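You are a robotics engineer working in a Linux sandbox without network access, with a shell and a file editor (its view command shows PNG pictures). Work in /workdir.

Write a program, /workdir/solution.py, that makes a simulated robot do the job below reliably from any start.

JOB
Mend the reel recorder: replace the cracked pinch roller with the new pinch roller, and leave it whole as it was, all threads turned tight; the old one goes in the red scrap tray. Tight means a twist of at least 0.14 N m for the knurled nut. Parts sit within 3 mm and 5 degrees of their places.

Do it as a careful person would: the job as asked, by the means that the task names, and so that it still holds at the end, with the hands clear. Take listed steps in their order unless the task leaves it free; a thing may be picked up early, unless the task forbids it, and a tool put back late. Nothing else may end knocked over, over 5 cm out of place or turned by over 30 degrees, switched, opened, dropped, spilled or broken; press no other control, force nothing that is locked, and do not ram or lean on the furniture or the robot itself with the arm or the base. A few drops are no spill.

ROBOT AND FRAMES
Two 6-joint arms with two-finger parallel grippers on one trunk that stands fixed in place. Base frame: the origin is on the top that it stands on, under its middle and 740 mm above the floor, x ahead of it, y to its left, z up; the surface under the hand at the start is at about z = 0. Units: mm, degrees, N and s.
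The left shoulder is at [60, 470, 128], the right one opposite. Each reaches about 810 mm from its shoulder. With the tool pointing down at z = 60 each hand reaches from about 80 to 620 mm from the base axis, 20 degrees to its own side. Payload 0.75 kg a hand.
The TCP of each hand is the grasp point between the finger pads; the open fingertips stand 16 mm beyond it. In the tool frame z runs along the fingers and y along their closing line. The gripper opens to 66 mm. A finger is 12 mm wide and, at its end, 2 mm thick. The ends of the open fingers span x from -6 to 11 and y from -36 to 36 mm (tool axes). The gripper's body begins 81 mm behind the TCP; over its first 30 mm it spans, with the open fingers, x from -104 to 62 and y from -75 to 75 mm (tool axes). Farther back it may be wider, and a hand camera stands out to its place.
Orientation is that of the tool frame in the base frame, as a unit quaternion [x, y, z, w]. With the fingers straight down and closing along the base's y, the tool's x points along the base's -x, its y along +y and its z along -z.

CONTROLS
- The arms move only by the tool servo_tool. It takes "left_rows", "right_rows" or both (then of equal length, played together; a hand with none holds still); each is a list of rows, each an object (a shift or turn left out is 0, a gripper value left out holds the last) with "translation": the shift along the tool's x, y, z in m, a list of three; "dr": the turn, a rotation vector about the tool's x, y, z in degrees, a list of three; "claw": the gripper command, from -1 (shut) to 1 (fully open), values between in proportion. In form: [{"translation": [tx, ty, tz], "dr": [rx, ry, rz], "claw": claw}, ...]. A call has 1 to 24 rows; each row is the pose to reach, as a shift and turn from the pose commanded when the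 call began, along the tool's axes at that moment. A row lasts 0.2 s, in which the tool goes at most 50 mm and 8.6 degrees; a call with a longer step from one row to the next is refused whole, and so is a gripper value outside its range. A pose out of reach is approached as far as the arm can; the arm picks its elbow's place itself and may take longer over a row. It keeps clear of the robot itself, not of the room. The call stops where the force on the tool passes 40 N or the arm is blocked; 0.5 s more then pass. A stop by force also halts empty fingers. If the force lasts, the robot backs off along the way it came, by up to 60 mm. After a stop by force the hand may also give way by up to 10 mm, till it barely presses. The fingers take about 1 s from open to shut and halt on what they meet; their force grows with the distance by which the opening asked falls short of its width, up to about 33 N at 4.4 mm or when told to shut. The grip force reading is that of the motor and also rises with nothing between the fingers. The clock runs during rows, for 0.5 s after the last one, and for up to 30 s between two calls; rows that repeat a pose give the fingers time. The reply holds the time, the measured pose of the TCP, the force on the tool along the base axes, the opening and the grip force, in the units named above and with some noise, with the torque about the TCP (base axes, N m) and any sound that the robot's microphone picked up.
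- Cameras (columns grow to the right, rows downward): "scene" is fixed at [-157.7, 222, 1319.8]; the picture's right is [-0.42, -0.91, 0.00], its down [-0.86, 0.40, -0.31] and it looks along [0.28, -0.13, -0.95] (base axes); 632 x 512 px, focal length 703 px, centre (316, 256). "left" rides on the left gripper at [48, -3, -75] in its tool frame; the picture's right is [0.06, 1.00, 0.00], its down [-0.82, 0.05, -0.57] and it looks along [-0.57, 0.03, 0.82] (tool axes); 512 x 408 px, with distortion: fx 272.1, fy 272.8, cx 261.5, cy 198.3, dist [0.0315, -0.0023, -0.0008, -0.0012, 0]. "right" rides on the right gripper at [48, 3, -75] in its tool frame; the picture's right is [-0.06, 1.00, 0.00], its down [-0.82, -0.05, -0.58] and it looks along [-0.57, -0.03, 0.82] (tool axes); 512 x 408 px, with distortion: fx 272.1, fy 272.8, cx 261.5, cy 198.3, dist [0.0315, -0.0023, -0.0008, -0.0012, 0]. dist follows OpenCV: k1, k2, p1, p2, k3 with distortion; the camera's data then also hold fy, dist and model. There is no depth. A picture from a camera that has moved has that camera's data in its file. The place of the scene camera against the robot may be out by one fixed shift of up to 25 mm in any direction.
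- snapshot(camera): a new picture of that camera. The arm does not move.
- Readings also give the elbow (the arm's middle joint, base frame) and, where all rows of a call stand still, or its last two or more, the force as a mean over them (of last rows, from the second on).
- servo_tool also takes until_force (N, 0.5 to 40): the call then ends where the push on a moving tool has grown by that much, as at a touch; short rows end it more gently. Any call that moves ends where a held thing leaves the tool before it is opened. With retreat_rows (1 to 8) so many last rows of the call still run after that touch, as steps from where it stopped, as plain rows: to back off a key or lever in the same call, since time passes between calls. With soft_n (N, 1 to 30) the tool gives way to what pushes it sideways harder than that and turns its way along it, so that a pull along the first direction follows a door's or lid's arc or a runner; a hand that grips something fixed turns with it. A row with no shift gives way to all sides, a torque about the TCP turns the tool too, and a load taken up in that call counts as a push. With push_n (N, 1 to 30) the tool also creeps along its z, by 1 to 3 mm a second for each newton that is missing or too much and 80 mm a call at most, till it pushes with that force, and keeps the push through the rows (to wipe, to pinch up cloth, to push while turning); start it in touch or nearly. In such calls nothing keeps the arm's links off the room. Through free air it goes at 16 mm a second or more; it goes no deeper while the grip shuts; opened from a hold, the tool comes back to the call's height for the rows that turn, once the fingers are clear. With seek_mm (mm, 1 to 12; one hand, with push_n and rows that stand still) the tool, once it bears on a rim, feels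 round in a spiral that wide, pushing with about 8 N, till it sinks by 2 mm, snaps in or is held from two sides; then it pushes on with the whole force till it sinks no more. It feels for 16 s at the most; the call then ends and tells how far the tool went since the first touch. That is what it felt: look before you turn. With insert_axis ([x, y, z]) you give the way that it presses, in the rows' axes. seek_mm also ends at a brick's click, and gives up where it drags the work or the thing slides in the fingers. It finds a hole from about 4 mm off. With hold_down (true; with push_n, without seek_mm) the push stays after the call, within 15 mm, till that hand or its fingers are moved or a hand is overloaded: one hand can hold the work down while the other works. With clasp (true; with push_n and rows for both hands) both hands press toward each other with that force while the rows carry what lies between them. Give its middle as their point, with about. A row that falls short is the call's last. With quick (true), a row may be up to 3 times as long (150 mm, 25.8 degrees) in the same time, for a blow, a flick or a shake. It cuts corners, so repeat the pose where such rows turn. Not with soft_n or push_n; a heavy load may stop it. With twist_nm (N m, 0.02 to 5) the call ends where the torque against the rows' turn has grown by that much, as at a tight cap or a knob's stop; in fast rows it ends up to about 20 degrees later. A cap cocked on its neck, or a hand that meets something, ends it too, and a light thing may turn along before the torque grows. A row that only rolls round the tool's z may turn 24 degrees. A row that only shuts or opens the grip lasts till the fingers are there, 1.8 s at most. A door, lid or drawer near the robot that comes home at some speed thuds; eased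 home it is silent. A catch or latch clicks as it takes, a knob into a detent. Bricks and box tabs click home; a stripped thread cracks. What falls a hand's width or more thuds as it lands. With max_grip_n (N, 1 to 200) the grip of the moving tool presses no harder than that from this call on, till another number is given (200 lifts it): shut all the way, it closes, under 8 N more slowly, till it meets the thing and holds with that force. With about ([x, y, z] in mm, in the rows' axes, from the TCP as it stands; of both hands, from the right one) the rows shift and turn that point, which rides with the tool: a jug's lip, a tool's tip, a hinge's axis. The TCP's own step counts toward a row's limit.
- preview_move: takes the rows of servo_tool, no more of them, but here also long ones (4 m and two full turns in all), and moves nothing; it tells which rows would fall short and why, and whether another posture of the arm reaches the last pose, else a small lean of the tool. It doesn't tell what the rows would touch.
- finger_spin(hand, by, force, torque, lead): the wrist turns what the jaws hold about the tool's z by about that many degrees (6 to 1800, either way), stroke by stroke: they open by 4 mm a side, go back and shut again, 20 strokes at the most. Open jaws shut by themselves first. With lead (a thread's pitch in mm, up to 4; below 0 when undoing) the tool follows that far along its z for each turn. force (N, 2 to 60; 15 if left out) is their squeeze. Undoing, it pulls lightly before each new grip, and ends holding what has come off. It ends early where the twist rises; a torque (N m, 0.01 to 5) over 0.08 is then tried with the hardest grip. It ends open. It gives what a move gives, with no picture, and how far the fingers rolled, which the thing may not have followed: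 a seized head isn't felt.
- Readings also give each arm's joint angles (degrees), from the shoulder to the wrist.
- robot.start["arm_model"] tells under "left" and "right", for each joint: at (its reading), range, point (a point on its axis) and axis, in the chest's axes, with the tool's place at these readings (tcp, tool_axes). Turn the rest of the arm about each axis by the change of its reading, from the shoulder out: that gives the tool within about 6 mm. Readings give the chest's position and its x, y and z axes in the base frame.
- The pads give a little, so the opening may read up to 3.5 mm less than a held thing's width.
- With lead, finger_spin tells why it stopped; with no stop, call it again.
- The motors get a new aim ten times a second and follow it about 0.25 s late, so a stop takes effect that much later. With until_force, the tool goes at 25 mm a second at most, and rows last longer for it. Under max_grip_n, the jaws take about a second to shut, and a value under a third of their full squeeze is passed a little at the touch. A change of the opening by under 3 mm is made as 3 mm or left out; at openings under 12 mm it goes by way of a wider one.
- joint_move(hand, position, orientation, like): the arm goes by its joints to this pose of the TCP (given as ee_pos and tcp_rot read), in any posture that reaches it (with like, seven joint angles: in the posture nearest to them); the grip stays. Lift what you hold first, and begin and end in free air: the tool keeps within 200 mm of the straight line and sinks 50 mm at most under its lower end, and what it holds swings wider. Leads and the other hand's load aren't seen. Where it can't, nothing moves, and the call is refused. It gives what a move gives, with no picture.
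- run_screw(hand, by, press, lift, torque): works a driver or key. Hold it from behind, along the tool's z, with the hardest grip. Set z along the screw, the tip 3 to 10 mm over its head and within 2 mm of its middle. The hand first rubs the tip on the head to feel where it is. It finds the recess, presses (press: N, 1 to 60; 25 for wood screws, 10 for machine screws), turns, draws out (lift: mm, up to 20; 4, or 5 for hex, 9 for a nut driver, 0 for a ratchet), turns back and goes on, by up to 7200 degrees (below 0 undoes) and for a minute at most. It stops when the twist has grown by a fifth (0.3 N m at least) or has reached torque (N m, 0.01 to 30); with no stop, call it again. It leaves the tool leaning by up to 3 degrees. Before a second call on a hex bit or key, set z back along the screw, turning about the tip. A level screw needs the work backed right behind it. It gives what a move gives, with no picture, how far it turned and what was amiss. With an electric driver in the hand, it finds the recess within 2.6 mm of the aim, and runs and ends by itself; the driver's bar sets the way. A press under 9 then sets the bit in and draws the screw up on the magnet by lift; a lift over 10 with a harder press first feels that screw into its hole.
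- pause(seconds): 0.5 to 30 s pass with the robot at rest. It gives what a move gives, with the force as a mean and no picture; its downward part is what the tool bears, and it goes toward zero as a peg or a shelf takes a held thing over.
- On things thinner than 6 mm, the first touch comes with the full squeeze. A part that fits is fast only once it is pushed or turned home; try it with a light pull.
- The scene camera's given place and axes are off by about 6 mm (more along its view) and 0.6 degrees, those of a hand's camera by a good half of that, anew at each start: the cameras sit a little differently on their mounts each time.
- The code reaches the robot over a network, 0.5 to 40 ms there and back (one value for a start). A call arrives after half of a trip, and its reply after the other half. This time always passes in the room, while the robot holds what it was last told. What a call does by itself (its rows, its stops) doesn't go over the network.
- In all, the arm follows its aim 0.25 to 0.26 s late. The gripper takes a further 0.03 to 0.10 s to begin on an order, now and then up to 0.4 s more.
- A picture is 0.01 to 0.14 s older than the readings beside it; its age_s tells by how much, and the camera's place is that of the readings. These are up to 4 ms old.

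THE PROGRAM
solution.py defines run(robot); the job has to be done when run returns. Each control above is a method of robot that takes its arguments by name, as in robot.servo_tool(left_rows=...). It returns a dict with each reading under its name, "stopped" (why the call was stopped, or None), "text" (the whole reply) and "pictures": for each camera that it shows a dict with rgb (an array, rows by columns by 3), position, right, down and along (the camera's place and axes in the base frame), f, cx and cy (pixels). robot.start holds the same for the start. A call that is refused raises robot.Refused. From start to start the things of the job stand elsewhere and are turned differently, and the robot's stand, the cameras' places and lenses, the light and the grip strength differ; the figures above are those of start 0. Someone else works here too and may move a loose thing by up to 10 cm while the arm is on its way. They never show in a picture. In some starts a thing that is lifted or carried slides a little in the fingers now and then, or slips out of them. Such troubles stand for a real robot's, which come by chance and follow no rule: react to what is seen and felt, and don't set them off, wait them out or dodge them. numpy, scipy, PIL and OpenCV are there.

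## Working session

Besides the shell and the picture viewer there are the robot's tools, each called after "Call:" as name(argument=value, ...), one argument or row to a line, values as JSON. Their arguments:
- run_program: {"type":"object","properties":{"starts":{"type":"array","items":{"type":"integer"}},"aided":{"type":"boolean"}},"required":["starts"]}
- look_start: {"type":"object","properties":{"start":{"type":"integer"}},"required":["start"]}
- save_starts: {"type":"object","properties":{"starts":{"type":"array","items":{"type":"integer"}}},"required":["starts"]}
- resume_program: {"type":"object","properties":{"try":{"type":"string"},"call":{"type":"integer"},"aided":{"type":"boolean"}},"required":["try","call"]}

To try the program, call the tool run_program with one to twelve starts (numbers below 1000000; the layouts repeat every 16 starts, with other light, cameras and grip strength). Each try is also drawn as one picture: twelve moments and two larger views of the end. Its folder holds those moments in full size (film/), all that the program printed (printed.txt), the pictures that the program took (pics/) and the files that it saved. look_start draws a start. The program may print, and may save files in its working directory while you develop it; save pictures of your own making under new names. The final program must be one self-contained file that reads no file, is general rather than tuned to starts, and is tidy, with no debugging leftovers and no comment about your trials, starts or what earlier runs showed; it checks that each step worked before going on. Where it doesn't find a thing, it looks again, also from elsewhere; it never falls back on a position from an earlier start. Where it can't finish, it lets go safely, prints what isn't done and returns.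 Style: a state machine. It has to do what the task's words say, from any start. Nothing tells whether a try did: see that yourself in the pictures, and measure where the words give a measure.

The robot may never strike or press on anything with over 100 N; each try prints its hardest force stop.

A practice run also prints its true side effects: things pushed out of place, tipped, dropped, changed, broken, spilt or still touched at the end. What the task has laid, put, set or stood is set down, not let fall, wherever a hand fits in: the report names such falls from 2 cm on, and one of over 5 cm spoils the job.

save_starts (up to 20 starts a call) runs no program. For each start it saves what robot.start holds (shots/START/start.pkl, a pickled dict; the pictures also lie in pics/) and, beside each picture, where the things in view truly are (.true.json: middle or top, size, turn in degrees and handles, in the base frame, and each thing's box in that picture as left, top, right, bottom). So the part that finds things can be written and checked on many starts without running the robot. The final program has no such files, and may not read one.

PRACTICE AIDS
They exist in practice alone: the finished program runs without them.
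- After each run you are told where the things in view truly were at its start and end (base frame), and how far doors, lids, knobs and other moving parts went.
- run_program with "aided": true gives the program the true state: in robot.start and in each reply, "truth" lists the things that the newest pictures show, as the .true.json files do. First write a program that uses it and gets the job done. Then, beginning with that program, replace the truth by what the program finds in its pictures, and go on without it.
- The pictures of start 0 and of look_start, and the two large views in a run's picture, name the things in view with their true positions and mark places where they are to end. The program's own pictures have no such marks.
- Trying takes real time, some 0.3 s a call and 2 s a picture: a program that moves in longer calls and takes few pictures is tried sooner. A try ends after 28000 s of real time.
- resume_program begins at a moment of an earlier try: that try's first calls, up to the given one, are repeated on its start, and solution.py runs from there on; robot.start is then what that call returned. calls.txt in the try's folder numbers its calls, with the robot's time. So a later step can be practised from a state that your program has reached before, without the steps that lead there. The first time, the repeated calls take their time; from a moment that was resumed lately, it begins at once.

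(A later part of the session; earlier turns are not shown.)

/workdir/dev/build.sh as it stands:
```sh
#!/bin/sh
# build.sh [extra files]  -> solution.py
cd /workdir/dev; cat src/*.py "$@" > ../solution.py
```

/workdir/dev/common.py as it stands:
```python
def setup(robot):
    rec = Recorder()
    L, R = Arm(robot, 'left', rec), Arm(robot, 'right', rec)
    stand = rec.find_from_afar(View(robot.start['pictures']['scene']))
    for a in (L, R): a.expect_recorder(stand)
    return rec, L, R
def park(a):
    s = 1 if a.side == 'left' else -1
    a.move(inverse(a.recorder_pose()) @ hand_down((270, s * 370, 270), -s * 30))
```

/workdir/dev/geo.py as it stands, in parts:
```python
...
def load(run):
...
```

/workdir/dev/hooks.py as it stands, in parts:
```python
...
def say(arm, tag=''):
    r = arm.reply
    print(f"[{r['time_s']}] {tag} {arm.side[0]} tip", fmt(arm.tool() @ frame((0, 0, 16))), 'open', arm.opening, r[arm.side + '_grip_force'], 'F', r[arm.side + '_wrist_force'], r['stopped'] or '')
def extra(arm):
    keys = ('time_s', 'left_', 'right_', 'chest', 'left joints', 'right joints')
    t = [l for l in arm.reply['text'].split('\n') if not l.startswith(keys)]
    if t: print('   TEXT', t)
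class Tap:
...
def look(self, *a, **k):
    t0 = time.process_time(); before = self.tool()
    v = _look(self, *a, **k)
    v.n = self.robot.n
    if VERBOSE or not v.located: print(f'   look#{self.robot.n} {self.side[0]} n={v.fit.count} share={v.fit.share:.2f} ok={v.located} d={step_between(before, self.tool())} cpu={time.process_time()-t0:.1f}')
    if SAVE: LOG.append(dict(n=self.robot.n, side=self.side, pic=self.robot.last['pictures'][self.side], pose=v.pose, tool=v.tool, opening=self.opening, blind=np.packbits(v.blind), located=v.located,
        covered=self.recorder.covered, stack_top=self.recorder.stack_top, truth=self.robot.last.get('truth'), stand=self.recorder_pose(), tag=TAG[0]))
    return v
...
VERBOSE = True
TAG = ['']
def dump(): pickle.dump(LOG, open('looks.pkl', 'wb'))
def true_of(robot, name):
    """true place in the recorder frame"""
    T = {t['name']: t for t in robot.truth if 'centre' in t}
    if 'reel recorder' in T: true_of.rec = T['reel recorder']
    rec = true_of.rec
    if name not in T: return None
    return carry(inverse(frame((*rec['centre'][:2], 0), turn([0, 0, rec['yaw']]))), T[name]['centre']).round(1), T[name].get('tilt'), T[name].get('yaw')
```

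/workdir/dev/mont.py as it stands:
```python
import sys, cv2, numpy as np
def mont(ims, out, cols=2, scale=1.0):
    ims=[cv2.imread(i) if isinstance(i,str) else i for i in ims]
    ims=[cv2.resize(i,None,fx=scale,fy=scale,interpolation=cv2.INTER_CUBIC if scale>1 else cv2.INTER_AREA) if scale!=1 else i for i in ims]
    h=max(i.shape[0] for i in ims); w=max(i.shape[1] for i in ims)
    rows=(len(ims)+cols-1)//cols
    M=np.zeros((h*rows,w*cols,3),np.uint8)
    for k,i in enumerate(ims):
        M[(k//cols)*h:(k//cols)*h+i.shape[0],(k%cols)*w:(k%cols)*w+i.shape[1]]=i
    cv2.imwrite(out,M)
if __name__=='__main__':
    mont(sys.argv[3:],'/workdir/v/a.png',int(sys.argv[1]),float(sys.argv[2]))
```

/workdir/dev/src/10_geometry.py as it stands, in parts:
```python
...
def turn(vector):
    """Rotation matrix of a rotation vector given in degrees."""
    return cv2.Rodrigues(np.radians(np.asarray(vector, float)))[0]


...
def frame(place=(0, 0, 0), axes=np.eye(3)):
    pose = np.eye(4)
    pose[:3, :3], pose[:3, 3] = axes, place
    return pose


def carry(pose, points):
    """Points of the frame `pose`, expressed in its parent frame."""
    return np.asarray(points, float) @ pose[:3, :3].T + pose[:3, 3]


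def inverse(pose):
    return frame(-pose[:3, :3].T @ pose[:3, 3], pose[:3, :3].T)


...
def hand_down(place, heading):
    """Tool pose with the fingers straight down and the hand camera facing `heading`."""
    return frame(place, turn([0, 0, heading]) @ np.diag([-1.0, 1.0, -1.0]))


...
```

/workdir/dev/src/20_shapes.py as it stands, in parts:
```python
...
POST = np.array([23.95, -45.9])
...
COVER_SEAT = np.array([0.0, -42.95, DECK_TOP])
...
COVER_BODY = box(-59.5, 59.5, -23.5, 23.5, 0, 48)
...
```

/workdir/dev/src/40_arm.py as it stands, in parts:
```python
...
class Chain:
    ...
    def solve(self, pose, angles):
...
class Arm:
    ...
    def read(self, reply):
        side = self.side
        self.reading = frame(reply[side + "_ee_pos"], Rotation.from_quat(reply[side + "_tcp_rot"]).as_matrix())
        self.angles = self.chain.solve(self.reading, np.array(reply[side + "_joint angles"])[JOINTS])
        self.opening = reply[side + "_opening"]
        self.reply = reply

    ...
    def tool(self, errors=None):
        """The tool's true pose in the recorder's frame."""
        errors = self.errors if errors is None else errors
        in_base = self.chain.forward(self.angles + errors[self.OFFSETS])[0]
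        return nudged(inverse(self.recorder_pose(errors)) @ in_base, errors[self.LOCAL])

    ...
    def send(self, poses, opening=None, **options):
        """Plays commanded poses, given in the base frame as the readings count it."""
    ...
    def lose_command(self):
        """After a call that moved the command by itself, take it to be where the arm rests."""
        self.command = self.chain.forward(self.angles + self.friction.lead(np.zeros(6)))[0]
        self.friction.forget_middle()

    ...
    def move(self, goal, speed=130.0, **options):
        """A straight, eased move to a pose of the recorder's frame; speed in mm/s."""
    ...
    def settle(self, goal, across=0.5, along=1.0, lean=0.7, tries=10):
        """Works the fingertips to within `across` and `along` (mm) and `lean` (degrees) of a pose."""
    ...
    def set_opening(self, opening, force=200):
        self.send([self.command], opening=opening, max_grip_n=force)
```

```bash
cd /workdir/dev; cat > e8.py <<'EOF'
def tip_at(x, y, z, h): return hand_down((x, y, z + 16), h)
def run(robot):
    robot = Tap(robot)
    try:
        rec, L, R = setup(robot)
        park(L); A = R
        for (x, y, z, h) in [(60, -10, 250, 180), (50, -50, 210, 135), (20, -60, 190, 90), (40, -43, 180, 180)]:
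            A.move(hand_down((x, y, z), h)); A.look()
        g = tip_at(0, -43, 130, 180); A.move(g); A.settle(g, 1, 2, 1); say(A); A.look()
        g = tip_at(0, -43, 90, 180); A.move(g, 50); A.settle(g, .6, 2, 1); say(A); A.look()
        A.set_opening(0); say(A, 'grip'); extra(A); TAG[0] = 'cover'
        A.load = [carry(inverse(A.tool()), COVER_BODY + COVER_SEAT)]
        A.look()
        A.move(tip_at(0, -43, 110, 180), 30); A.move(tip_at(0, -43, 170, 180), 60); rec.covered = False; say(A); A.look()
        A.move(tip_at(215, 110, 170, 180)); A.look()
        A.move(tip_at(215, 110, 45, 180)); A.look(); A.move(tip_at(215, 110, 33, 180), 20); say(A)
        A.set_opening(66); A.load = []; TAG[0] = ''; A.look(); A.move(tip_at(215, 110, 100, 180)); A.look()
        A.move(tip_at(150, 50, 170, 150))
        for (x, y, z, h) in [(50, -46, 150, 180), (24, -60, 150, 90), (24, -46, 120, 90)]:
            A.move(tip_at(x, y, z, h)); A.look()
        A.set_opening(40)
        g = tip_at(*POST, 112, 90); A.move(g, 40); A.settle(g); A.look()
        g = tip_at(*POST, 97, 90); A.move(g, 30); A.settle(g); say(A); A.look()
        print(true_of(robot, 'knurled nut'))
        for k in range(6):
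            A.read(robot.finger_spin(hand=A.side, by=-360, lead=-1.0)); A.lose_command(); say(A, 'spin'); extra(A); A.look(); print(true_of(robot, 'knurled nut'))
            if A.opening < 26: break
    finally: dump()
EOF
./build.sh hooks.py common.py e8.py
```

```text
(no output)
```

Call:
run_program(
  starts=[0],
  aided=true,
)

```text
start 0: the program ran to its end; ended at 118 s after 58 calls; force stops 0; side effects: tr base is still touched; tr worn is still touched; picture: runs/011_start0/film.png
truly, at the start (base frame, mm): reel recorder middle [207.0, 6.0, 58.0], turned -98.0 degrees; new pinch roller middle [177.0, 202.0, 19.0], turned -98.0 degrees; head cover middle [165.0, 12.0, 90.0], turned -98.0 degrees; red scrap tray top [135.0, -206.0, 16.0], turned -98.0 degrees; recorder leaflet middle [553.0, 101.0, 133.0], turned -90.0 degrees; recorder project board middle [225.0, 4.0, 6.0], turned -98.0 degrees; red scrap tray middle [135.0, -206.0, 22.0], turned -98.0 degrees
truly, at the end (base frame, mm): reel recorder middle [207.0, 6.0, 58.0], turned -98.0 degrees; new pinch roller middle [177.0, 202.0, 19.0], turned -98.0 degrees; dust washer middle [159.0, -11.0, 91.0], turned -97.0 degrees; knurled nut middle [158.0, -11.0, 101.0], turned -96.0 degrees; head cover middle [287.0, -221.0, 36.0], turned -98.0 degrees; cracked pinch roller middle [159.0, -11.0, 81.0], turned -100.0 degrees; red scrap tray top [135.0, -206.0, 16.0], turned -98.0 degrees; recorder project board middle [225.0, 4.0, 6.0], turned -98.0 degrees; red scrap tray middle [135.0, -206.0, 22.0], turned -98.0 degrees; orange t-shirt middle [420.0, 544.0, 39.0], its own corners (two of the hem, then the upper outer ends) [[415.0, 463.0, 6.0], [397.0, 539.0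, 5.0], [518.0, 560.0, 5.0], [347.0, 483.0, 7.0]], the middle of its top edge [473.0, 636.0, 6.0], 17% lying open; wash tub middle [430.0, 535.0, 43.0], turned -90.0 degrees; recorder leaflet middle [553.0, 101.0, 133.0], turned -90.0 degrees
0.0
   look#40 r n=206 share=0.64 ok=True d=[ 0.17 -0.11  0.07 -0.04  0.02 -0.07] cpu=0.0
   look#43 r n=135 share=0.61 ok=True d=[ 0.06  0.11  0.01  0.01  0.03 -0.02] cpu=0.0
[55.7]  r tip [ 24.3 -46.   97.1] ypr [90.   0.4 -0.1] open 40.1 0.2 F [-1.9, -7.9, -5.1] 
   look#46 r n=125 share=0.58 ok=True d=[-0.02 -0.03 -0.03  0.01 -0.    0.  ] cpu=0.1
(array([ 23.5, -45.2, 101. ]), 0, -98.0)
[107.4] spin r tip [ 20.5 -41.8  80.6] ypr [162.   -0.2  -0.7] open 28.1 32.4 F [2.6, -5.6, 0.7] the grip shut on nothing
   TEXT ['fingers rolled: -27.0', 'strokes: 1', 'stopped: the grip shut on nothing']
   look#48 r n=134 share=0.76 ok=True d=[ 0.7   0.52 -0.01 -0.09  0.01  0.02] cpu=0.0
(array([ 23.7, -46.2, 101. ]), 0, -96.0)
[109.5] spin r tip [ 21.1 -41.4  80.5] ypr [162.   -0.2  -0.6] open 28.3 17.5 F [2.3, -6.6, -1.1] the jaws are shut, and hold nothing
   TEXT ['fingers rolled: 0.0', 'strokes: 0', 'stopped: the jaws are shut, and hold nothing']
   look#50 r n=134 share=0.76 ok=True d=[ 0.05  0.01 -0.03 -0.01 -0.01  0.03] cpu=0.0
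(array([ 23.7, -46.2, 101. ]), 0, -96.0)
[111.6] spin r tip [ 21.2 -41.5  80.5] ypr [162.2  -0.1  -0.7] open 28.3 17.4 F [1.3, -6.2, 0.2] the jaws are shut, and hold nothing
   TEXT ['fingers rolled: 0.0', 'strokes: 0', 'stopped: the jaws are shut, and hold nothing']
   look#52 r n=133 share=0.75 ok=True d=[ 0.04  0.03  0.   -0.02  0.01 -0.  ] cpu=0.1
(array([ 23.7, -46.2, 101. ]), 0, -96.0)
[113.6] spin r tip [ 21.3 -41.5  80.5] ypr [162.   -0.1  -0.7] open 28.3 17.5 F [1.5, -6.2, 0.1] the jaws are shut, and hold nothing
   TEXT ['fingers rolled: 0.0', 'strokes: 0', 'stopped: the jaws are shut, and hold nothing']
   look#54 r n=129 share=0.73 ok=True d=[-0.02  0.   -0.03 -0.01  0.    0.04] cpu=0.1
(array([ 23.7, -46.2, 101. ]), 0, -96.0)
[115.7] spin r tip [ 21.2 -41.5  80.5] ypr [161.9  -0.1  -0.7] open 28.3 17.3 F [1.5, -7.3, -0.3] the jaws are shut, and hold nothing
   TEXT ['fingers rolled: 0.0', 'strokes: 0', 'stopped: the jaws are shut, and hold nothing']
   look#56 r n=131 share=0.74 ok=True d=[-0.03  0.02 -0.02 -0.01 -0.01  0.02] cpu=0.1
(array([ 23.7, -46.2, 101. ]), 0, -96.0)
[117.8] spin r tip [ 21.2 -41.5  80.5] ypr [162.1  -0.1  -0.6] open 28.3 17.1 F [2.1, -5.5, 0.4] the jaws are shut, and hold nothing
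   TEXT ['fingers rolled: 0.0', 'strokes: 0', 'stopped: the jaws are shut, and hold nothing']
   look#58 r n=134 share=0.76 ok=True d=[ 0.02  0.02 -0.03 -0.01 -0.02 -0.04] cpu=0.1
(array([ 23.7, -46.2, 101. ]), 0, -96.0)
```

View /workdir/runs/011_start0/film.png

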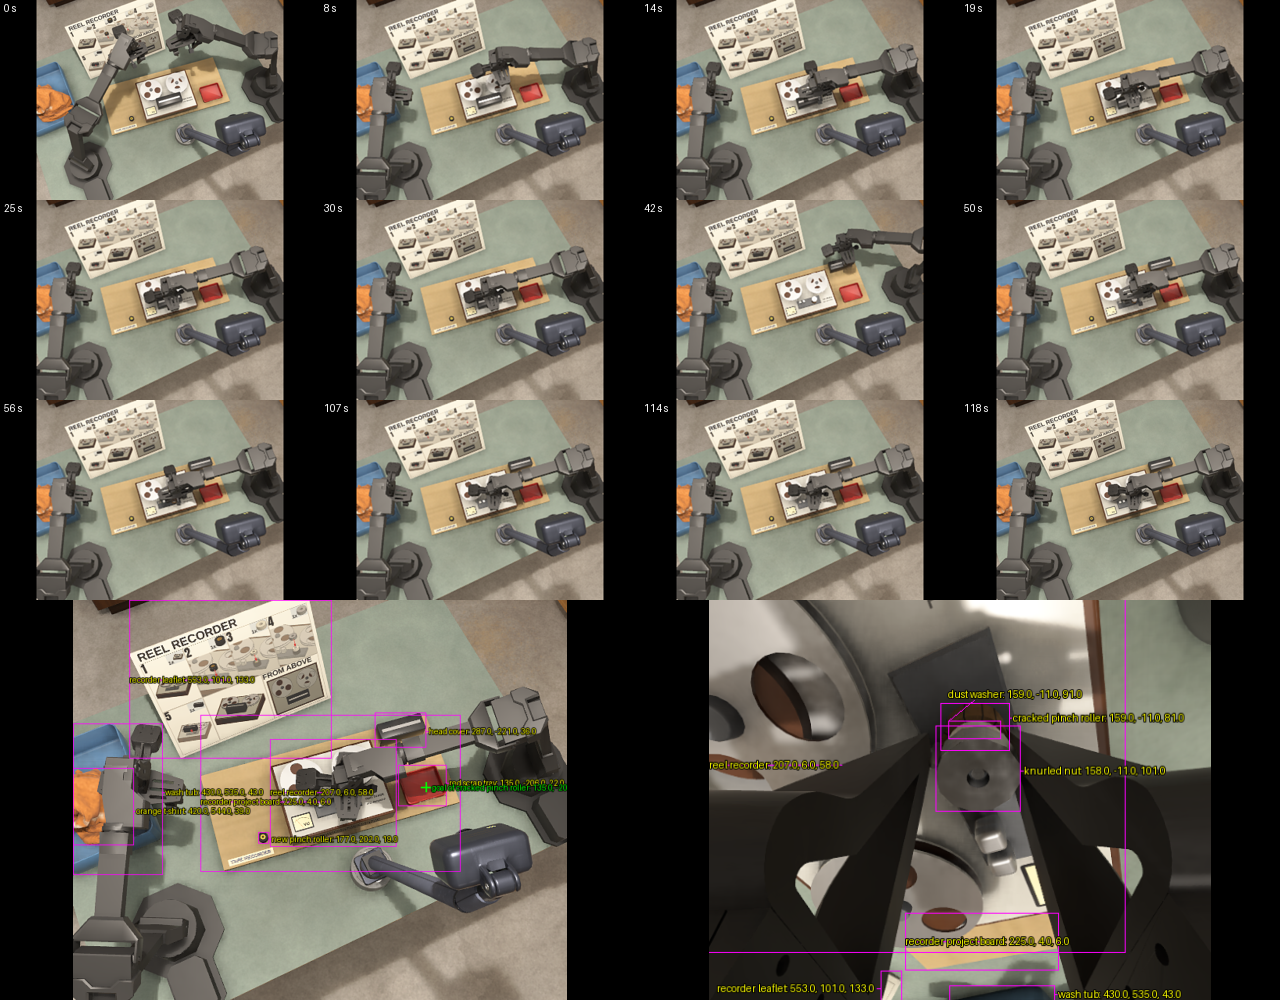

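```bash
cd /workdir/runs/011_start0; head -30 printed.txt; tail -18 calls.txt | cut -c1-200; ls pics | grep png | tr '\n' ' '
```

```text
   look#3 r n=415 share=0.93 ok=True d=[-4.58 20.82 -1.59  0.97 -2.84  0.72] cpu=0.8
   look#5 r n=339 share=0.87 ok=True d=[ 0.01  0.11 -0.55  0.09 -0.14 -0.02] cpu=0.0
   look#7 r n=327 share=0.86 ok=True d=[-0.52 -0.05 -0.09  0.05 -0.05 -0.  ] cpu=0.0
   look#9 r n=302 share=0.89 ok=True d=[ 0.75  0.46 -0.12 -0.1  -0.07  0.  ] cpu=0.0
[21.6]  r tip [  0.  -42.1 131.2] ypr [-179.8    0.2   -0.5] open 65.9 0.1 F [0.7, 3.4, 1.3] 
   look#13 r n=226 share=0.87 ok=True d=[ 0.12  0.03  0.32  0.06 -0.02 -0.05] cpu=0.0
[27.9]  r tip [  0.2 -42.8  90.9] ypr [179.9   0.1   0.2] open 65.9 0.0 F [0.4, 4.9, 1.8] 
   look#19 r n=142 share=0.89 ok=True d=[-0.    0.04 -0.12 -0.01 -0.06 -0.01] cpu=0.0
[29.6] grip r tip [  0.4 -42.9  91.2] ypr [179.9   0.3   0.2] open 44.1 32.6 F [1.7, 4.2, 2.0] 
   look#21 r n=43 share=0.75 ok=True d=[ 0.01 -0.05 -0.04 -0.01  0.02  0.  ] cpu=0.0
[33.1]  r tip [ -0.  -43.8 169.7] ypr [-179.8    0.     0.1] open 44.1 32.8 F [-3.3, -17.6, -8.1] 
   look#24 r n=58 share=0.77 ok=True d=[-0.19 -0.2   0.13  0.    0.04  0.01] cpu=0.0
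   look#26 r n=98 share=0.71 ok=True d=[-0.97  0.88  0.27 -0.02  0.11 -0.01] cpu=0.0
   look#28 r n=53 share=1.00 ok=True d=[-0.47  0.84  0.07 -0.01 -0.02 -0.03] cpu=0.0
[39.4]  r tip [213.6 110.2  41. ] ypr [-179.9   -0.5    0.1] open 44.1 33.3 F [0.3, -1.2, 27.1] 
   look#31 r n=33 share=1.00 ok=True d=[-0.11 -0.16  0.1   0.02  0.01  0.02] cpu=0.0
   look#33 r n=255 share=0.74 ok=True d=[ 0.17 -0.13 -0.41  0.08 -0.04  0.02] cpu=0.0
   look#36 r n=335 share=0.86 ok=True d=[ 0.42  0.02 -0.06 -0.07 -0.08  0.04] cpu=0.0
   look#38 r n=294 share=0.72 ok=True d=[-0.47 -0.12 -0.3   0.18  0.06 -0.06] cpu=0.0
   look#40 r n=206 share=0.64 ok=True d=[ 0.17 -0.11  0.07 -0.04  0.02 -0.07] cpu=0.0
   look#43 r n=135 share=0.61 ok=True d=[ 0.06  0.11  0.01  0.01  0.03 -0.02] cpu=0.0
[55.7]  r tip [ 24.3 -46.   97.1] ypr [90.   0.4 -0.1] open 40.1 0.2 F [-1.9, -7.9, -5.1] 
   look#46 r n=125 share=0.58 ok=True d=[-0.02 -0.03 -0.03  0.01 -0.    0.  ] cpu=0.1
(array([ 23.5, -45.2, 101. ]), 0, -98.0)
[107.4] spin r tip [ 20.5 -41.8  80.6] ypr [162.   -0.2  -0.7] open 28.1 32.4 F [2.6, -5.6, 0.7] the grip shut on nothing
   TEXT ['fingers rolled: -27.0', 'strokes: 1', 'stopped: the grip shut on nothing']
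   look#48 r n=134 share=0.76 ok=True d=[ 0.7   0.52 -0.01 -0.09  0.01  0.02] cpu=0.0
(array([ 23.7, -46.2, 101. ]), 0, -96.0)
[109.5] spin r tip [ 21.1 -41.4  80.5] ypr [162.   -0.2  -0.6] open 28.3 17.5 F [2.3, -6.6, -1.1] the jaws are shut, and hold nothing
   TEXT ['fingers rolled: 0.0', 'strokes: 0', 'stopped: the jaws are shut, and hold nothing']
41 52.3 s servo_tool
42 53.2 s servo_tool
43 53.2 s snapshot
44 54.6 s servo_tool
45 55.7 s servo_tool
46 55.7 s snapshot
47 107.4 s finger_spin
48 107.4 s snapshot
49 109.5 s finger_spin
50 109.5 s snapshot
51 111.6 s finger_spin
52 111.6 s snapshot
53 113.6 s finger_spin
54 113.7 s snapshot
55 115.7 s finger_spin
56 115.7 s snapshot
57 117.8 s finger_spin
58 117.8 s snapshot
000_left.png 000_right.png 000_scene.png 004_right.png 006_right.png 009_right.png 011_right.png 016_right.png 023_right.png 026_right.png 029_right.png 032_right.png 034_right.png 037_right.png 040_right.png 043_right.png 046_right.png 048_right.png 051_right.png 055_right.png 058_right.png 060_right.png 062_right.png 065_right.png 067_right.png 069_right.png 
```

```bash
cd /workdir/runs; grep -l 'tau' */printed.txt; head -28 $(grep -l 'tau' */printed.txt | tail -1) | cut -c1-190; cd ../dev; python -c "
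import pickle
s=pickle.load(open('../shots/0/start.pkl','rb'))
print(s['arm_model']['right'])
"; python mont.py 3 1 ../runs/011_start0/pics/0{23,26,29,43,46,48,51,55,58}_right.png
```

```text
007_start3/printed.txt
start qc-q [ 0.00  0.00 -0.00  0.00  0.00  0.00] q [ 0.00  0.00  0.00  0.00  0.00  0.00] tau [ 0.20  0.37  0.30  0.13  0.04  0.02] dp [ 0.00  0.00  0.00]
up qc-q [ 3.49  1.87  0.00 -0.03 -1.41  5.99] q [ 0.00  0.00  0.00  0.00  0.00  0.00] tau [-0.32  0.99  1.99 -0.10  2.57 -0.01] dp [21.10 35.20  5.80]
dn qc-q [ 3.48  5.50 -11.86 -0.09  4.65  5.88] q [ 0.00  0.00  0.00  0.00  0.00  0.00] tau [ 0.55 -1.17 -5.30  0.23 -4.20 -0.02] dp [21.50 33.10 -11.80]
all +0.3 qc-q [ 3.60  5.96 -12.39  0.22  5.16  6.00] q [-3.30 -5.66 12.69  0.08 -4.86 -5.70] tau [ 0.16 -1.49 -4.99  0.07 -3.71 -0.03] dp [23.40 34.20 -10.40]
all +0.6 qc-q [ 3.56  6.32 -12.60  0.64  5.46  6.07] q [-2.96 -5.72 13.20 -0.04 -4.86 -5.47] tau [-0.29 -1.35 -4.56 -0.07 -3.52  0.01] dp [24.50 34.30 -8.10]
all +0.9 qc-q [ 3.64  6.62 -12.72  0.50  5.58  6.15] q [-2.74 -5.72 13.62  0.40 -4.68 -5.25] tau [-0.21 -1.30 -4.14 -0.14 -3.26  0.00] dp [24.70 34.40 -6.00]
all +1.2 qc-q [ 3.55  7.03 -12.79  0.85  5.45  6.06] q [-2.35 -5.83 13.99  0.34 -4.25 -4.86] tau [-0.42 -1.88 -3.76 -0.17 -2.53 -0.04] dp [24.80 35.30 -2.60]
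all +1.5 qc-q [ 3.63  7.33 -13.00  0.74  5.56  6.25] q [-2.13 -5.83 14.50  0.76 -4.06 -4.75] tau [ 0.05 -1.65 -2.58 -0.07 -1.59 -0.03] dp [25.00 35.70 -1.00]
all +1.8 qc-q [ 3.36  7.67 -13.40  1.06  5.83  5.99] q [-1.56 -5.87 15.20  0.74 -4.03 -4.19] tau [-0.32 -1.62 -2.50 -0.08 -1.46 -0.05] dp [23.70 35.80 -0.00]
all +2.1 qc-q [ 3.47  7.88 -13.11  1.02  5.68  6.10] q [-1.37 -5.78 15.21  1.08 -3.58 -4.00] tau [-0.27 -1.82 -2.26 -0.14 -1.18  0.02] dp [24.70 35.50  3.30]
all +2.4 qc-q [ 3.50  8.28 -13.11  1.28  5.71  5.89] q [-1.10 -5.88 15.51  1.12 -3.31 -3.49] tau [-0.25 -1.99 -1.22 -0.09 -0.17  0.02] dp [25.80 35.70  6.90]
all +2.1 qc-q [ 3.20  7.96 -13.35  0.98  5.37  5.59] q [-1.10 -5.86 15.45  1.12 -3.27 -3.49] tau [ 0.13 -0.70  0.52  0.13  0.99  0.04] dp [21.70 36.60  3.00]
all +1.8 qc-q [ 3.17  7.60 -13.47  0.82  5.45  5.57] q [-1.37 -5.80 15.27  0.98 -3.65 -3.77] tau [ 0.06  0.70  2.08  0.06  1.63 -0.01] dp [20.80 36.50 -0.80]
all +1.5 qc-q [ 3.18  7.16 -12.91  0.62  5.03  5.57] q [-1.68 -5.66 14.41  0.88 -3.53 -4.07] tau [ 0.48  1.67  4.07  0.25  2.74  0.05] dp [20.50 35.70 -1.80]
all +1.2 qc-q [ 3.42  6.85 -13.20  0.50  5.11  5.81] q [-2.22 -5.65 14.40  0.70 -3.91 -4.61] tau [ 0.25  0.00 -0.90  0.22 -0.72  0.04] dp [21.70 37.00 -6.10]
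all +0.9 qc-q [ 3.39  6.56 -13.39  0.35  5.09  5.78] q [-2.49 -5.66 14.29  0.55 -4.19 -4.88] tau [ 0.02  2.37  3.18  0.10  1.57  0.05] dp [20.80 37.40 -9.80]
all +0.6 qc-q [ 3.47  6.26 -13.47  0.17  5.07  5.76] q [-2.87 -5.66 14.07  0.43 -4.47 -5.16] tau [-0.25  2.64  2.50 -0.02  0.89  0.05] dp [20.70 37.70 -12.90]
all +0.3 qc-q [ 3.47  6.02 -13.20 -0.08  4.87  5.75] q [-3.17 -5.72 13.50  0.38 -4.57 -5.45] tau [ 0.07  2.94  2.69  0.13  0.98  0.05] dp [19.90 37.10 -13.90]
all +0.0 qc-q [ 3.26  5.69 -13.25  0.33  4.78  5.55] q [-3.26 -5.69 13.25 -0.33 -4.78 -5.55] tau [ 0.35  2.63  1.72  0.20  0.27 -0.01] dp [19.50 37.20 -17.20]
all -0.3 qc-q [ 3.37  5.77 -13.57  0.12  5.11  5.65] q [-3.67 -6.07 13.27 -0.42 -5.41 -5.95] tau [-0.30  3.76  2.35 -0.05  0.19  0.05] dp [19.60 37.20 -18.50]
all -0.6 qc-q [ 3.34  5.86 -13.46 -0.04  5.13  5.63] q [-3.94 -6.46 12.86 -0.56 -5.73 -6.23] tau [ 0.27  1.79 -0.28  0.18 -1.15  0.01] dp [19.00 36.50 -17.40]
all -0.9 qc-q [ 3.52  5.70 -13.19 -0.21  4.87  5.70] q [-4.42 -6.60 12.29 -0.69 -5.77 -6.60] tau [ 0.22  3.14  2.15  0.23  0.32  0.01] dp [20.00 36.60 -17.50]
all -1.2 qc-q [ 3.62  5.49 -12.80 -0.54  4.64  5.81] q [-4.82 -6.69 11.60 -0.66 -5.84 -7.01] tau [ 0.43  2.97  2.23  0.26  0.56 -0.00] dp [20.00 35.90 -17.60]
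all -1.5 qc-q [ 3.54  5.54 -12.89 -0.36  4.91  5.73] q [-5.04 -7.04 11.39 -1.14 -6.41 -7.23] tau [ 0.29  3.55  2.48  0.23  0.40  0.02] dp [20.10 35.20 -17.90]
all -1.8 qc-q [ 3.85  5.42 -12.59 -0.72  4.66  6.05] q [-5.65 -7.22 10.79 -1.08 -6.46 -7.85] tau [ 0.27  2.41  1.48  0.15  0.22  0.02] dp [21.60 35.60 -17.50]
all -2.1 qc-q [ 3.75  5.27 -12.64 -0.60  4.85  5.95] q [-5.85 -7.37 10.54 -1.50 -6.95 -8.05] tau [ 0.47  2.87  1.58  0.25  0.10  0.03] dp [21.40 34.80 -19.40]
all -2.4 qc-q [ 3.60  5.30 -12.73 -0.49  4.88  5.81] q [-6.00 -7.70 10.33 -1.91 -7.28 -8.21] tau [ 0.35  3.20  1.91  0.23  0.19  0.01] dp [20.50 34.50 -19.70]
claw qc-q [ 3.81  5.59 -12.54 -0.62  5.10  5.90] q [-6.21 -7.99 10.14 -1.78 -7.50 -8.30] tau [ 0.38  1.03 -1.61  0.13 -1.97  0.01] dp [22.20 34.10 -16.00]
{'at': [60.25, 18.8, 0.0, 49.26, -0.05, 112.48, 60.14], 'range': [[-175.0, 175.0], [-104.0, 70.0], [0.0, 0.0], [2.0, 178.0], [-175.0, 175.0], [-105.0, 126.0], [-175.0, 175.0]], 'point': [[60.0, -470.0, -48.0], [60.0, -470.0, 0.0], [60.0, -470.0, 0.0], [135.9, -337.1, 264.8], [228.0, -176.0, 339.6], [274.0, -95.5, 376.9], [273.6, -96.4, 272.2]], 'axis': [[0.0, 0.0, 1.0], [-0.8682, 0.4961, 0.0], [0.0, 0.0, 0.0], [-0.8682, 0.4961, 0.0], [0.4602, 0.8054, 0.3736], [-0.8681, 0.4964, -0.0007], [-0.004, -0.0085, -1.0]], 'slides': [False, False, False, False, False, False, False], 'tcp': [273.3, -97.2, 177.2], 'tool_axes': [[-1.0, -0.0009, 0.0032], [-0.001, 1.0, -0.0085], [-0.0032, -0.0085, -1.0]]}
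```

View /workdir/v/a.png

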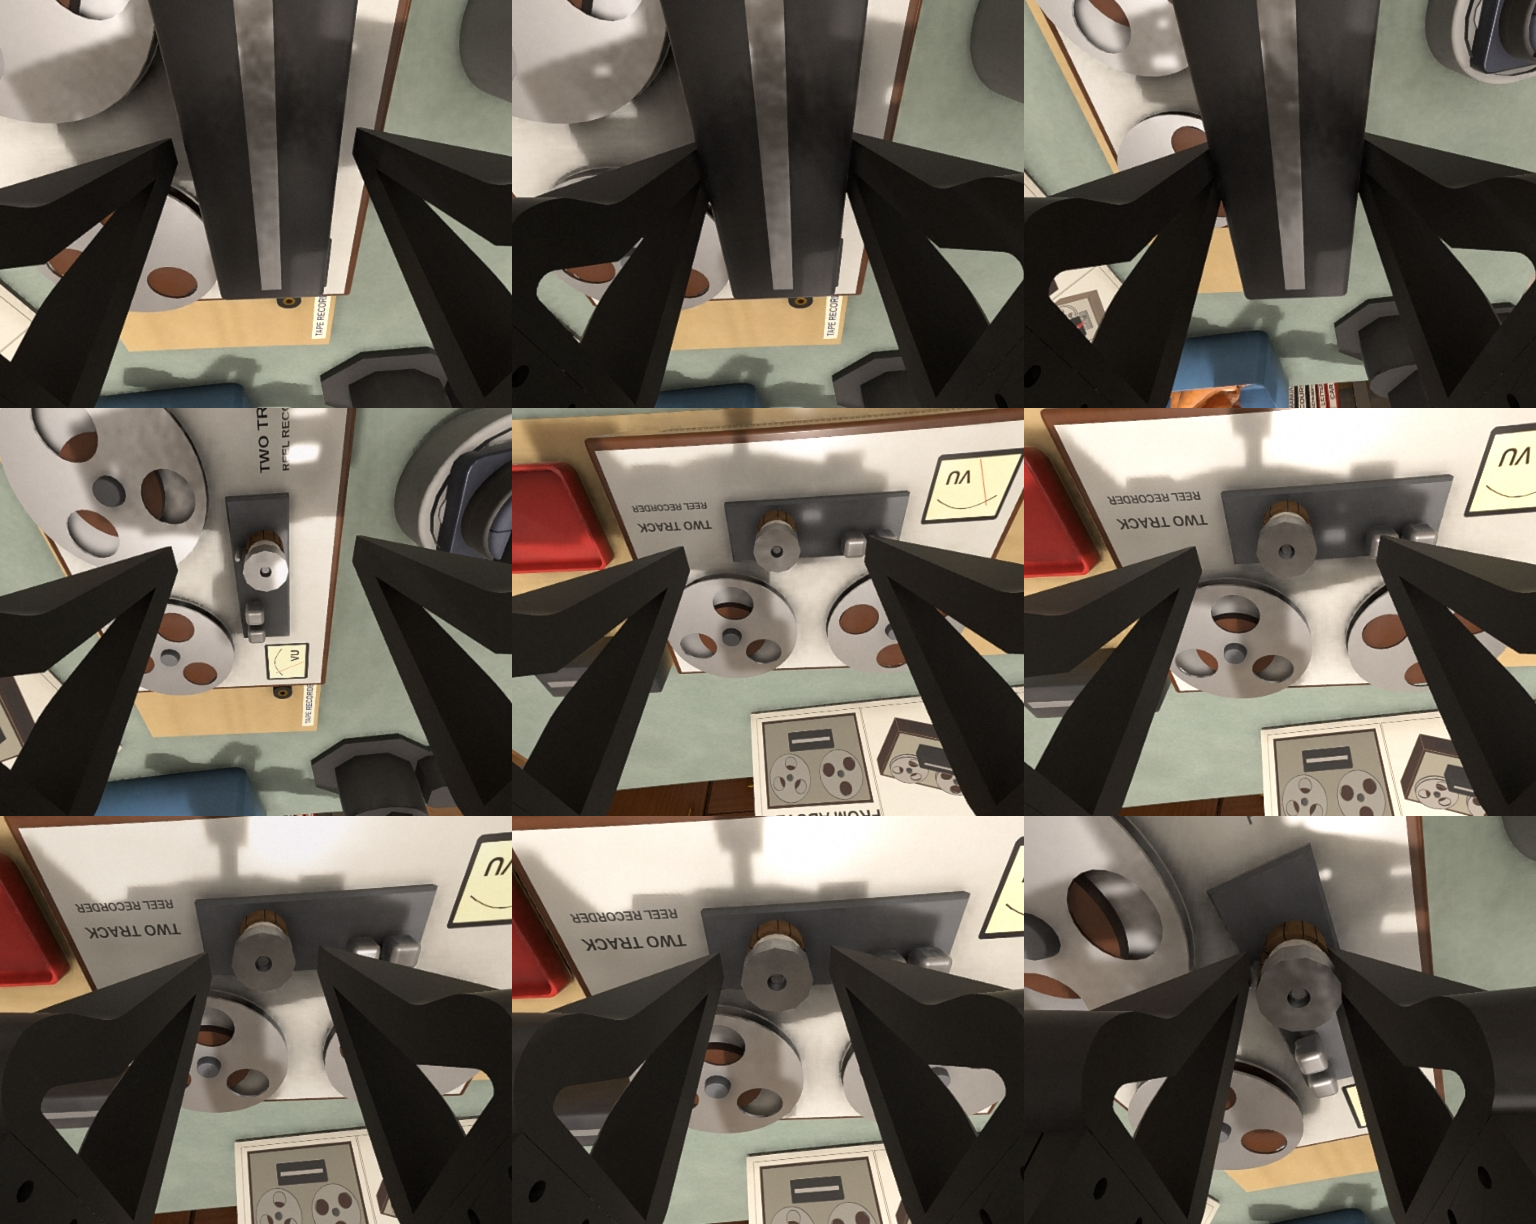

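```bash
cd /workdir/dev
cat >> common.py <<'EOF'
def tip_at(x, y, z, h): return hand_down((x, y, z + 16), h)
def lag(A): return A.chain.solve(A.command, A.angles) - A.angles
def roll(A, deg, per=20, rise=0.0, **kw):
    n = int(abs(deg) / per) + 1
    return A.send([A.command @ frame((0, 0, -rise * min(k, n) / n), turn([0, 0, deg * min(k, n) / n])) for k in range(1, n + 2)], **kw)
def uncover(robot):
    rec, L, R = setup(robot)
    park(L); A = R
    for (x, y, z, h) in [(60, -10, 250, 180), (50, -50, 210, 135), (20, -60, 190, 90), (40, -43, 180, 180)]:
        A.move(hand_down((x, y, z), h)); A.look()
    g = tip_at(0, -43, 130, 180); A.move(g); A.look()
    g = tip_at(0, -43, 90, 180); A.move(g, 50); A.settle(g, .6, 2, 1)
    A.set_opening(0)
    A.load = [carry(inverse(A.tool()), COVER_BODY + COVER_SEAT)]
    A.move(tip_at(0, -43, 110, 180), 30); A.move(tip_at(0, -43, 170, 180), 60); rec.covered = False
    A.move(tip_at(215, 110, 170, 180))
    A.move(tip_at(215, 110, 45, 180)); A.move(tip_at(215, 110, 30, 180), 20); say(A)
    A.set_opening(66); A.load = []; A.move(tip_at(215, 110, 100, 180))
    A.move(tip_at(150, 50, 170, 150))
    for (x, y, z, h) in [(50, -46, 150, 180), (24, -60, 150, 90), (24, -46, 120, 90)]:
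        A.move(tip_at(x, y, z, h)); A.look()
    return rec, L, R
EOF
cat > e9.py <<'EOF'
def run(robot):
    global VERBOSE; VERBOSE = False
    robot = Tap(robot)
    try:
        rec, L, R = uncover(robot); A = R
        A.set_opening(40)
        g = tip_at(*POST, 112, 60); A.move(g, 40); A.settle(g); A.look()
        g = tip_at(*POST, 97, 60); A.move(g, 30); A.settle(g); say(A); A.look()
        def rep(tag):
            A.look(); t = A.tool() @ frame((0, 0, 16))
            print(tag, 'j6 %.1f lag6 %.2f tz %.2f' % (A.angles[5], lag(A)[5], A.reply['right_wrist_torque'][2]), 'tip', t[:3, 3].round(1), 'open', A.opening, A.reply['right_grip_force'], 'nut', true_of(robot, 'knurled nut'), A.reply['stopped'] or ''); extra(A)
        print(lag(A))
        A.set_opening(0); rep('grip')
        for k in range(10):
            roll(A, -1.5); rep('step')
        roll(A, -165); rep('stroke')
        for k in range(12):
            A.set_opening(36); roll(A, 180); rep('back')
            A.set_opening(0); roll(A, -180, rise=0.5); rep('stroke')
    finally: dump()
EOF
./build.sh hooks.py common.py e9.py
```

```text
(no output)
```

Call:
run_program(
  starts=[0],
  aided=true,
)

```text
start 0: the program ran to its end; ended at 175 s after 148 calls; force stops 0; side effects: tr nut is still touched; picture: runs/012_start0/film.png
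truly, at the start (base frame, mm): reel recorder middle [207.0, 6.0, 58.0], turned -98.0 degrees; new pinch roller middle [177.0, 202.0, 19.0], turned -98.0 degrees; head cover middle [165.0, 12.0, 90.0], turned -98.0 degrees; red scrap tray top [135.0, -206.0, 16.0], turned -98.0 degrees; recorder leaflet middle [553.0, 101.0, 133.0], turned -90.0 degrees; recorder project board middle [225.0, 4.0, 6.0], turned -98.0 degrees; red scrap tray middle [135.0, -206.0, 22.0], turned -98.0 degrees
truly, at the end (base frame, mm): reel recorder middle [208.0, 6.0, 58.0], turned -98.0 degrees; new pinch roller middle [178.0, 202.0, 19.0], turned -98.0 degrees; dust washer middle [159.0, -11.0, 91.0], turned -98.0 degrees; knurled nut middle [159.0, -11.0, 107.0], turned 73.0 degrees; head cover middle [287.0, -223.0, 36.0], turned -98.0 degrees; cracked pinch roller middle [159.0, -11.0, 81.0], turned -98.0 degrees; red scrap tray top [135.0, -206.0, 16.0], turned -98.0 degrees; recorder project board middle [225.0, 4.0, 6.0], turned -98.0 degrees; red scrap tray middle [135.0, -206.0, 22.0], turned -98.0 degrees; orange t-shirt middle [420.0, 544.0, 39.0], its own corners (two of the hem, then the upper outer ends) [[415.0, 463.0, 6.0], [397.0, 539.0, 5.0], [518.0, 560.0, 5.0], [347.0, 483.0, 7.0]], the middle of its top edge [473.0, 636.0, 6.0], 17% lying open; wash tub middle [430.0, 535.0, 43.0], turned -90.0 degrees; recorder leaflet middle [553.0, 101.0, 133.0], turned -90.0 degrees
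.0) 
stroke j6 -62.0 lag6 -0.53 tz -0.08 tip [ 24.1 -46.1 100.1] open 22.0 33.4 nut (array([ 23.5, -45.2, 103. ]), 0, 73.0) 
back j6 117.5 lag6 -0.10 tz 0.04 tip [ 23.5 -45.9 100.8] open 36.1 0.1 nut (array([ 23.5, -45.2, 103. ]), 0, 73.0) 
stroke j6 -61.8 lag6 -0.69 tz -0.09 tip [ 24.5 -45.5 100.7] open 22.0 33.3 nut (array([ 23.5, -45.2, 103. ]), 0, -107.0) 
back j6 117.6 lag6 -0.12 tz 0.01 tip [ 22.8 -45.1 101.6] open 36.1 0.0 nut (array([ 23.5, -45.2, 103. ]), 0, -107.0) 
stroke j6 -61.7 lag6 -0.86 tz -0.07 tip [ 24.3 -45.6 101.4] open 22.0 32.6 nut (array([ 23.5, -45.2, 104. ]), 0, 73.0) 
back j6 117.4 lag6 0.02 tz 0.03 tip [ 23.6 -45.8 102.1] open 36.1 0.2 nut (array([ 23.5, -45.2, 104. ]), 0, 73.0) 
stroke j6 -61.8 lag6 -0.74 tz -0.05 tip [ 24.4 -45.6 101.8] open 22.0 33.0 nut (array([ 23.5, -45.2, 104. ]), 0, -107.0) 
back j6 117.3 lag6 0.12 tz 0.04 tip [ 23.9 -45.4 102.6] open 36.1 0.0 nut (array([ 23.5, -45.2, 104. ]), 0, -107.0) 
stroke j6 -62.1 lag6 -0.42 tz -0.07 tip [ 24.2 -45.9 102.7] open 22.2 32.8 nut (array([ 23.7, -46.2, 105. ]), 0, 73.0) 
back j6 117.5 lag6 -0.09 tz 0.02 tip [ 23.5 -45.4 103.1] open 36.1 0.0 nut (array([ 23.7, -46.2, 105. ]), 0, 73.0) 
stroke j6 -62.1 lag6 -0.39 tz -0.06 tip [ 24.3 -45.7 103. ] open 22.0 33.0 nut (array([ 23.7, -46.2, 105. ]), 0, -107.0) 
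back j6 117.3 lag6 0.13 tz 0.04 tip [ 23.7 -45.4 103.6] open 36.1 0.0 nut (array([ 23.7, -46.2, 105. ]), 0, -107.0) 
stroke j6 -61.8 lag6 -0.67 tz -0.09 tip [ 24.2 -45.9 103.5] open 22.0 33.0 nut (array([ 23.7, -46.2, 106. ]), 0, 73.0) 
back j6 117.6 lag6 -0.15 tz 0.03 tip [ 23.6 -44.9 104.2] open 36.1 0.1 nut (array([ 23.7, -46.2, 106. ]), 0, 73.0) 
stroke j6 -61.6 lag6 -0.94 tz -0.12 tip [ 24.  -46.2 104.2] open 22.0 33.0 nut (array([ 23.7, -46.2, 106. ]), 0, -107.0) 
back j6 117.3 lag6 0.16 tz 0.09 tip [ 23.3 -46.  104.5] open 36.1 0.1 nut (array([ 23.7, -46.2, 106. ]), 0, -107.0) 
stroke j6 -61.8 lag6 -0.73 tz -0.04 tip [ 24.6 -45.2 104.4] open 22.0 33.0 nut (array([ 23.7, -46.2, 107. ]), 0, 73.0) 
back j6 117.1 lag6 0.35 tz 0.05 tip [ 24.3 -45.3 105. ] open 36.1 0.1 nut (array([ 23.7, -46.2, 107. ]), 0, 73.0) 
stroke j6 -61.8 lag6 -0.68 tz -0.10 tip [ 24.  -46.1 105.1] open 22.0 33.2 nut (array([ 23.7, -46.2, 107. ]), 0, -107.0) 
back j6 117.6 lag6 -0.18 tz 0.02 tip [ 23.9 -45.1 105.6] open 36.1 0.0 nut (array([ 23.7, -46.2, 107. ]), 0, -107.0) 
stroke j6 -62.1 lag6 -0.42 tz -0.06 tip [ 24.3 -46.1 105.6] open 22.2 33.4 nut (array([ 23.7, -46.2, 107. ]), 1, 73.0)
```

```bash
cd /workdir/runs/012_start0; head -19 printed.txt | cut -c1-170; ls pics/*right.png | tail -3;  cd ../../dev; python mont.py 3 1 $(ls ../runs/012_start0/pics/*right.png | awk 'NR==11||NR==12||NR==23||NR==36||NR==46||NR==47')
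```

```text
[32.4]  r tip [215.  109.3  34.3] ypr [180.   -0.4   0.2] open 44.1 32.6 F [0.7, 0.6, 23.1] 
[71.1]  r tip [ 24.1 -45.   97.8] ypr [60.1 -0.8 -0. ] open 40.1 0.0 F [-2.5, -7.5, -4.4] 
[-0.12 -0.32 -0.22  0.65  0.01 -0.3 ]
grip j6 117.1 lag6 0.30 tz 0.11 tip [ 23.9 -45.1  98.4] open 22.8 33.2 nut (array([ 23.5, -45.2, 101. ]), 0, -98.0) 
step j6 115.9 lag6 -0.01 tz 0.01 tip [ 23.8 -45.3  98.5] open 22.6 32.9 nut (array([ 23.5, -45.2, 101. ]), 0, -98.0) 
step j6 114.7 lag6 -0.27 tz -0.01 tip [ 23.6 -45.4  98.4] open 22.4 32.7 nut (array([ 23.5, -45.2, 101. ]), 0, -98.0) 
step j6 113.6 lag6 -0.62 tz -0.09 tip [ 23.7 -45.3  98.5] open 22.2 32.4 nut (array([ 23.5, -45.2, 101. ]), 0, -98.0) 
step j6 112.2 lag6 -0.77 tz -0.15 tip [ 23.8 -45.1  98.5] open 22.2 33.1 nut (array([ 23.5, -45.2, 101. ]), 0, -98.0) 
step j6 111.2 lag6 -1.24 tz -0.20 tip [ 23.8 -45.   98.6] open 22.0 32.8 nut (array([ 23.5, -45.2, 101. ]), 0, -98.0) 
step j6 109.8 lag6 -1.36 tz -0.26 tip [ 23.6 -45.1  98.6] open 22.0 32.5 nut (array([ 23.5, -45.2, 101. ]), 0, -98.0) 
step j6 108.7 lag6 -1.72 tz -0.33 tip [ 23.7 -45.2  98.6] open 22.0 33.0 nut (array([ 23.5, -45.2, 101. ]), 0, -97.0) 
step j6 106.7 lag6 -1.31 tz -0.28 tip [ 23.7 -45.2  98.6] open 22.0 32.5 nut (array([ 23.5, -45.2, 101. ]), 0, -95.0) 
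step j6 105.5 lag6 -1.52 tz -0.34 tip [ 23.6 -45.2  98.7] open 22.0 33.1 nut (array([ 23.5, -45.2, 101. ]), 0, -94.0) 
step j6 103.8 lag6 -1.32 tz -0.35 tip [ 23.6 -45.1  98.7] open 22.0 33.0 nut (array([ 23.5, -45.2, 101. ]), 0, -92.0) 
stroke j6 -61.8 lag6 -0.74 tz -0.13 tip [ 24.1 -46.   98.5] open 22.0 32.8 nut (array([ 23.5, -45.2, 102. ]), 0, 73.0) 
back j6 117.6 lag6 -0.13 tz 0.03 tip [ 23.2 -45.7  99.7] open 36.1 0.1 nut (array([ 23.5, -45.2, 102. ]), 0, 73.0) 
stroke j6 -61.8 lag6 -0.75 tz -0.06 tip [ 24.4 -45.6  99.5] open 22.0 33.5 nut (array([ 23.5, -45.2, 102. ]), 0, -107.0) 
back j6 117.6 lag6 -0.15 tz 0.01 tip [ 23.7 -45.2 100.2] open 36.1 0.2 nut (array([ 23.5, -45.2, 102. ]), 0, -107.0) 
stroke j6 -62.0 lag6 -0.53 tz -0.08 tip [ 24.1 -46.1 100.1] open 22.0 33.4 nut (array([ 23.5, -45.2, 103. ]), 0, 73.0) 
pics/166_right.png
pics/170_right.png
pics/173_right.png
```

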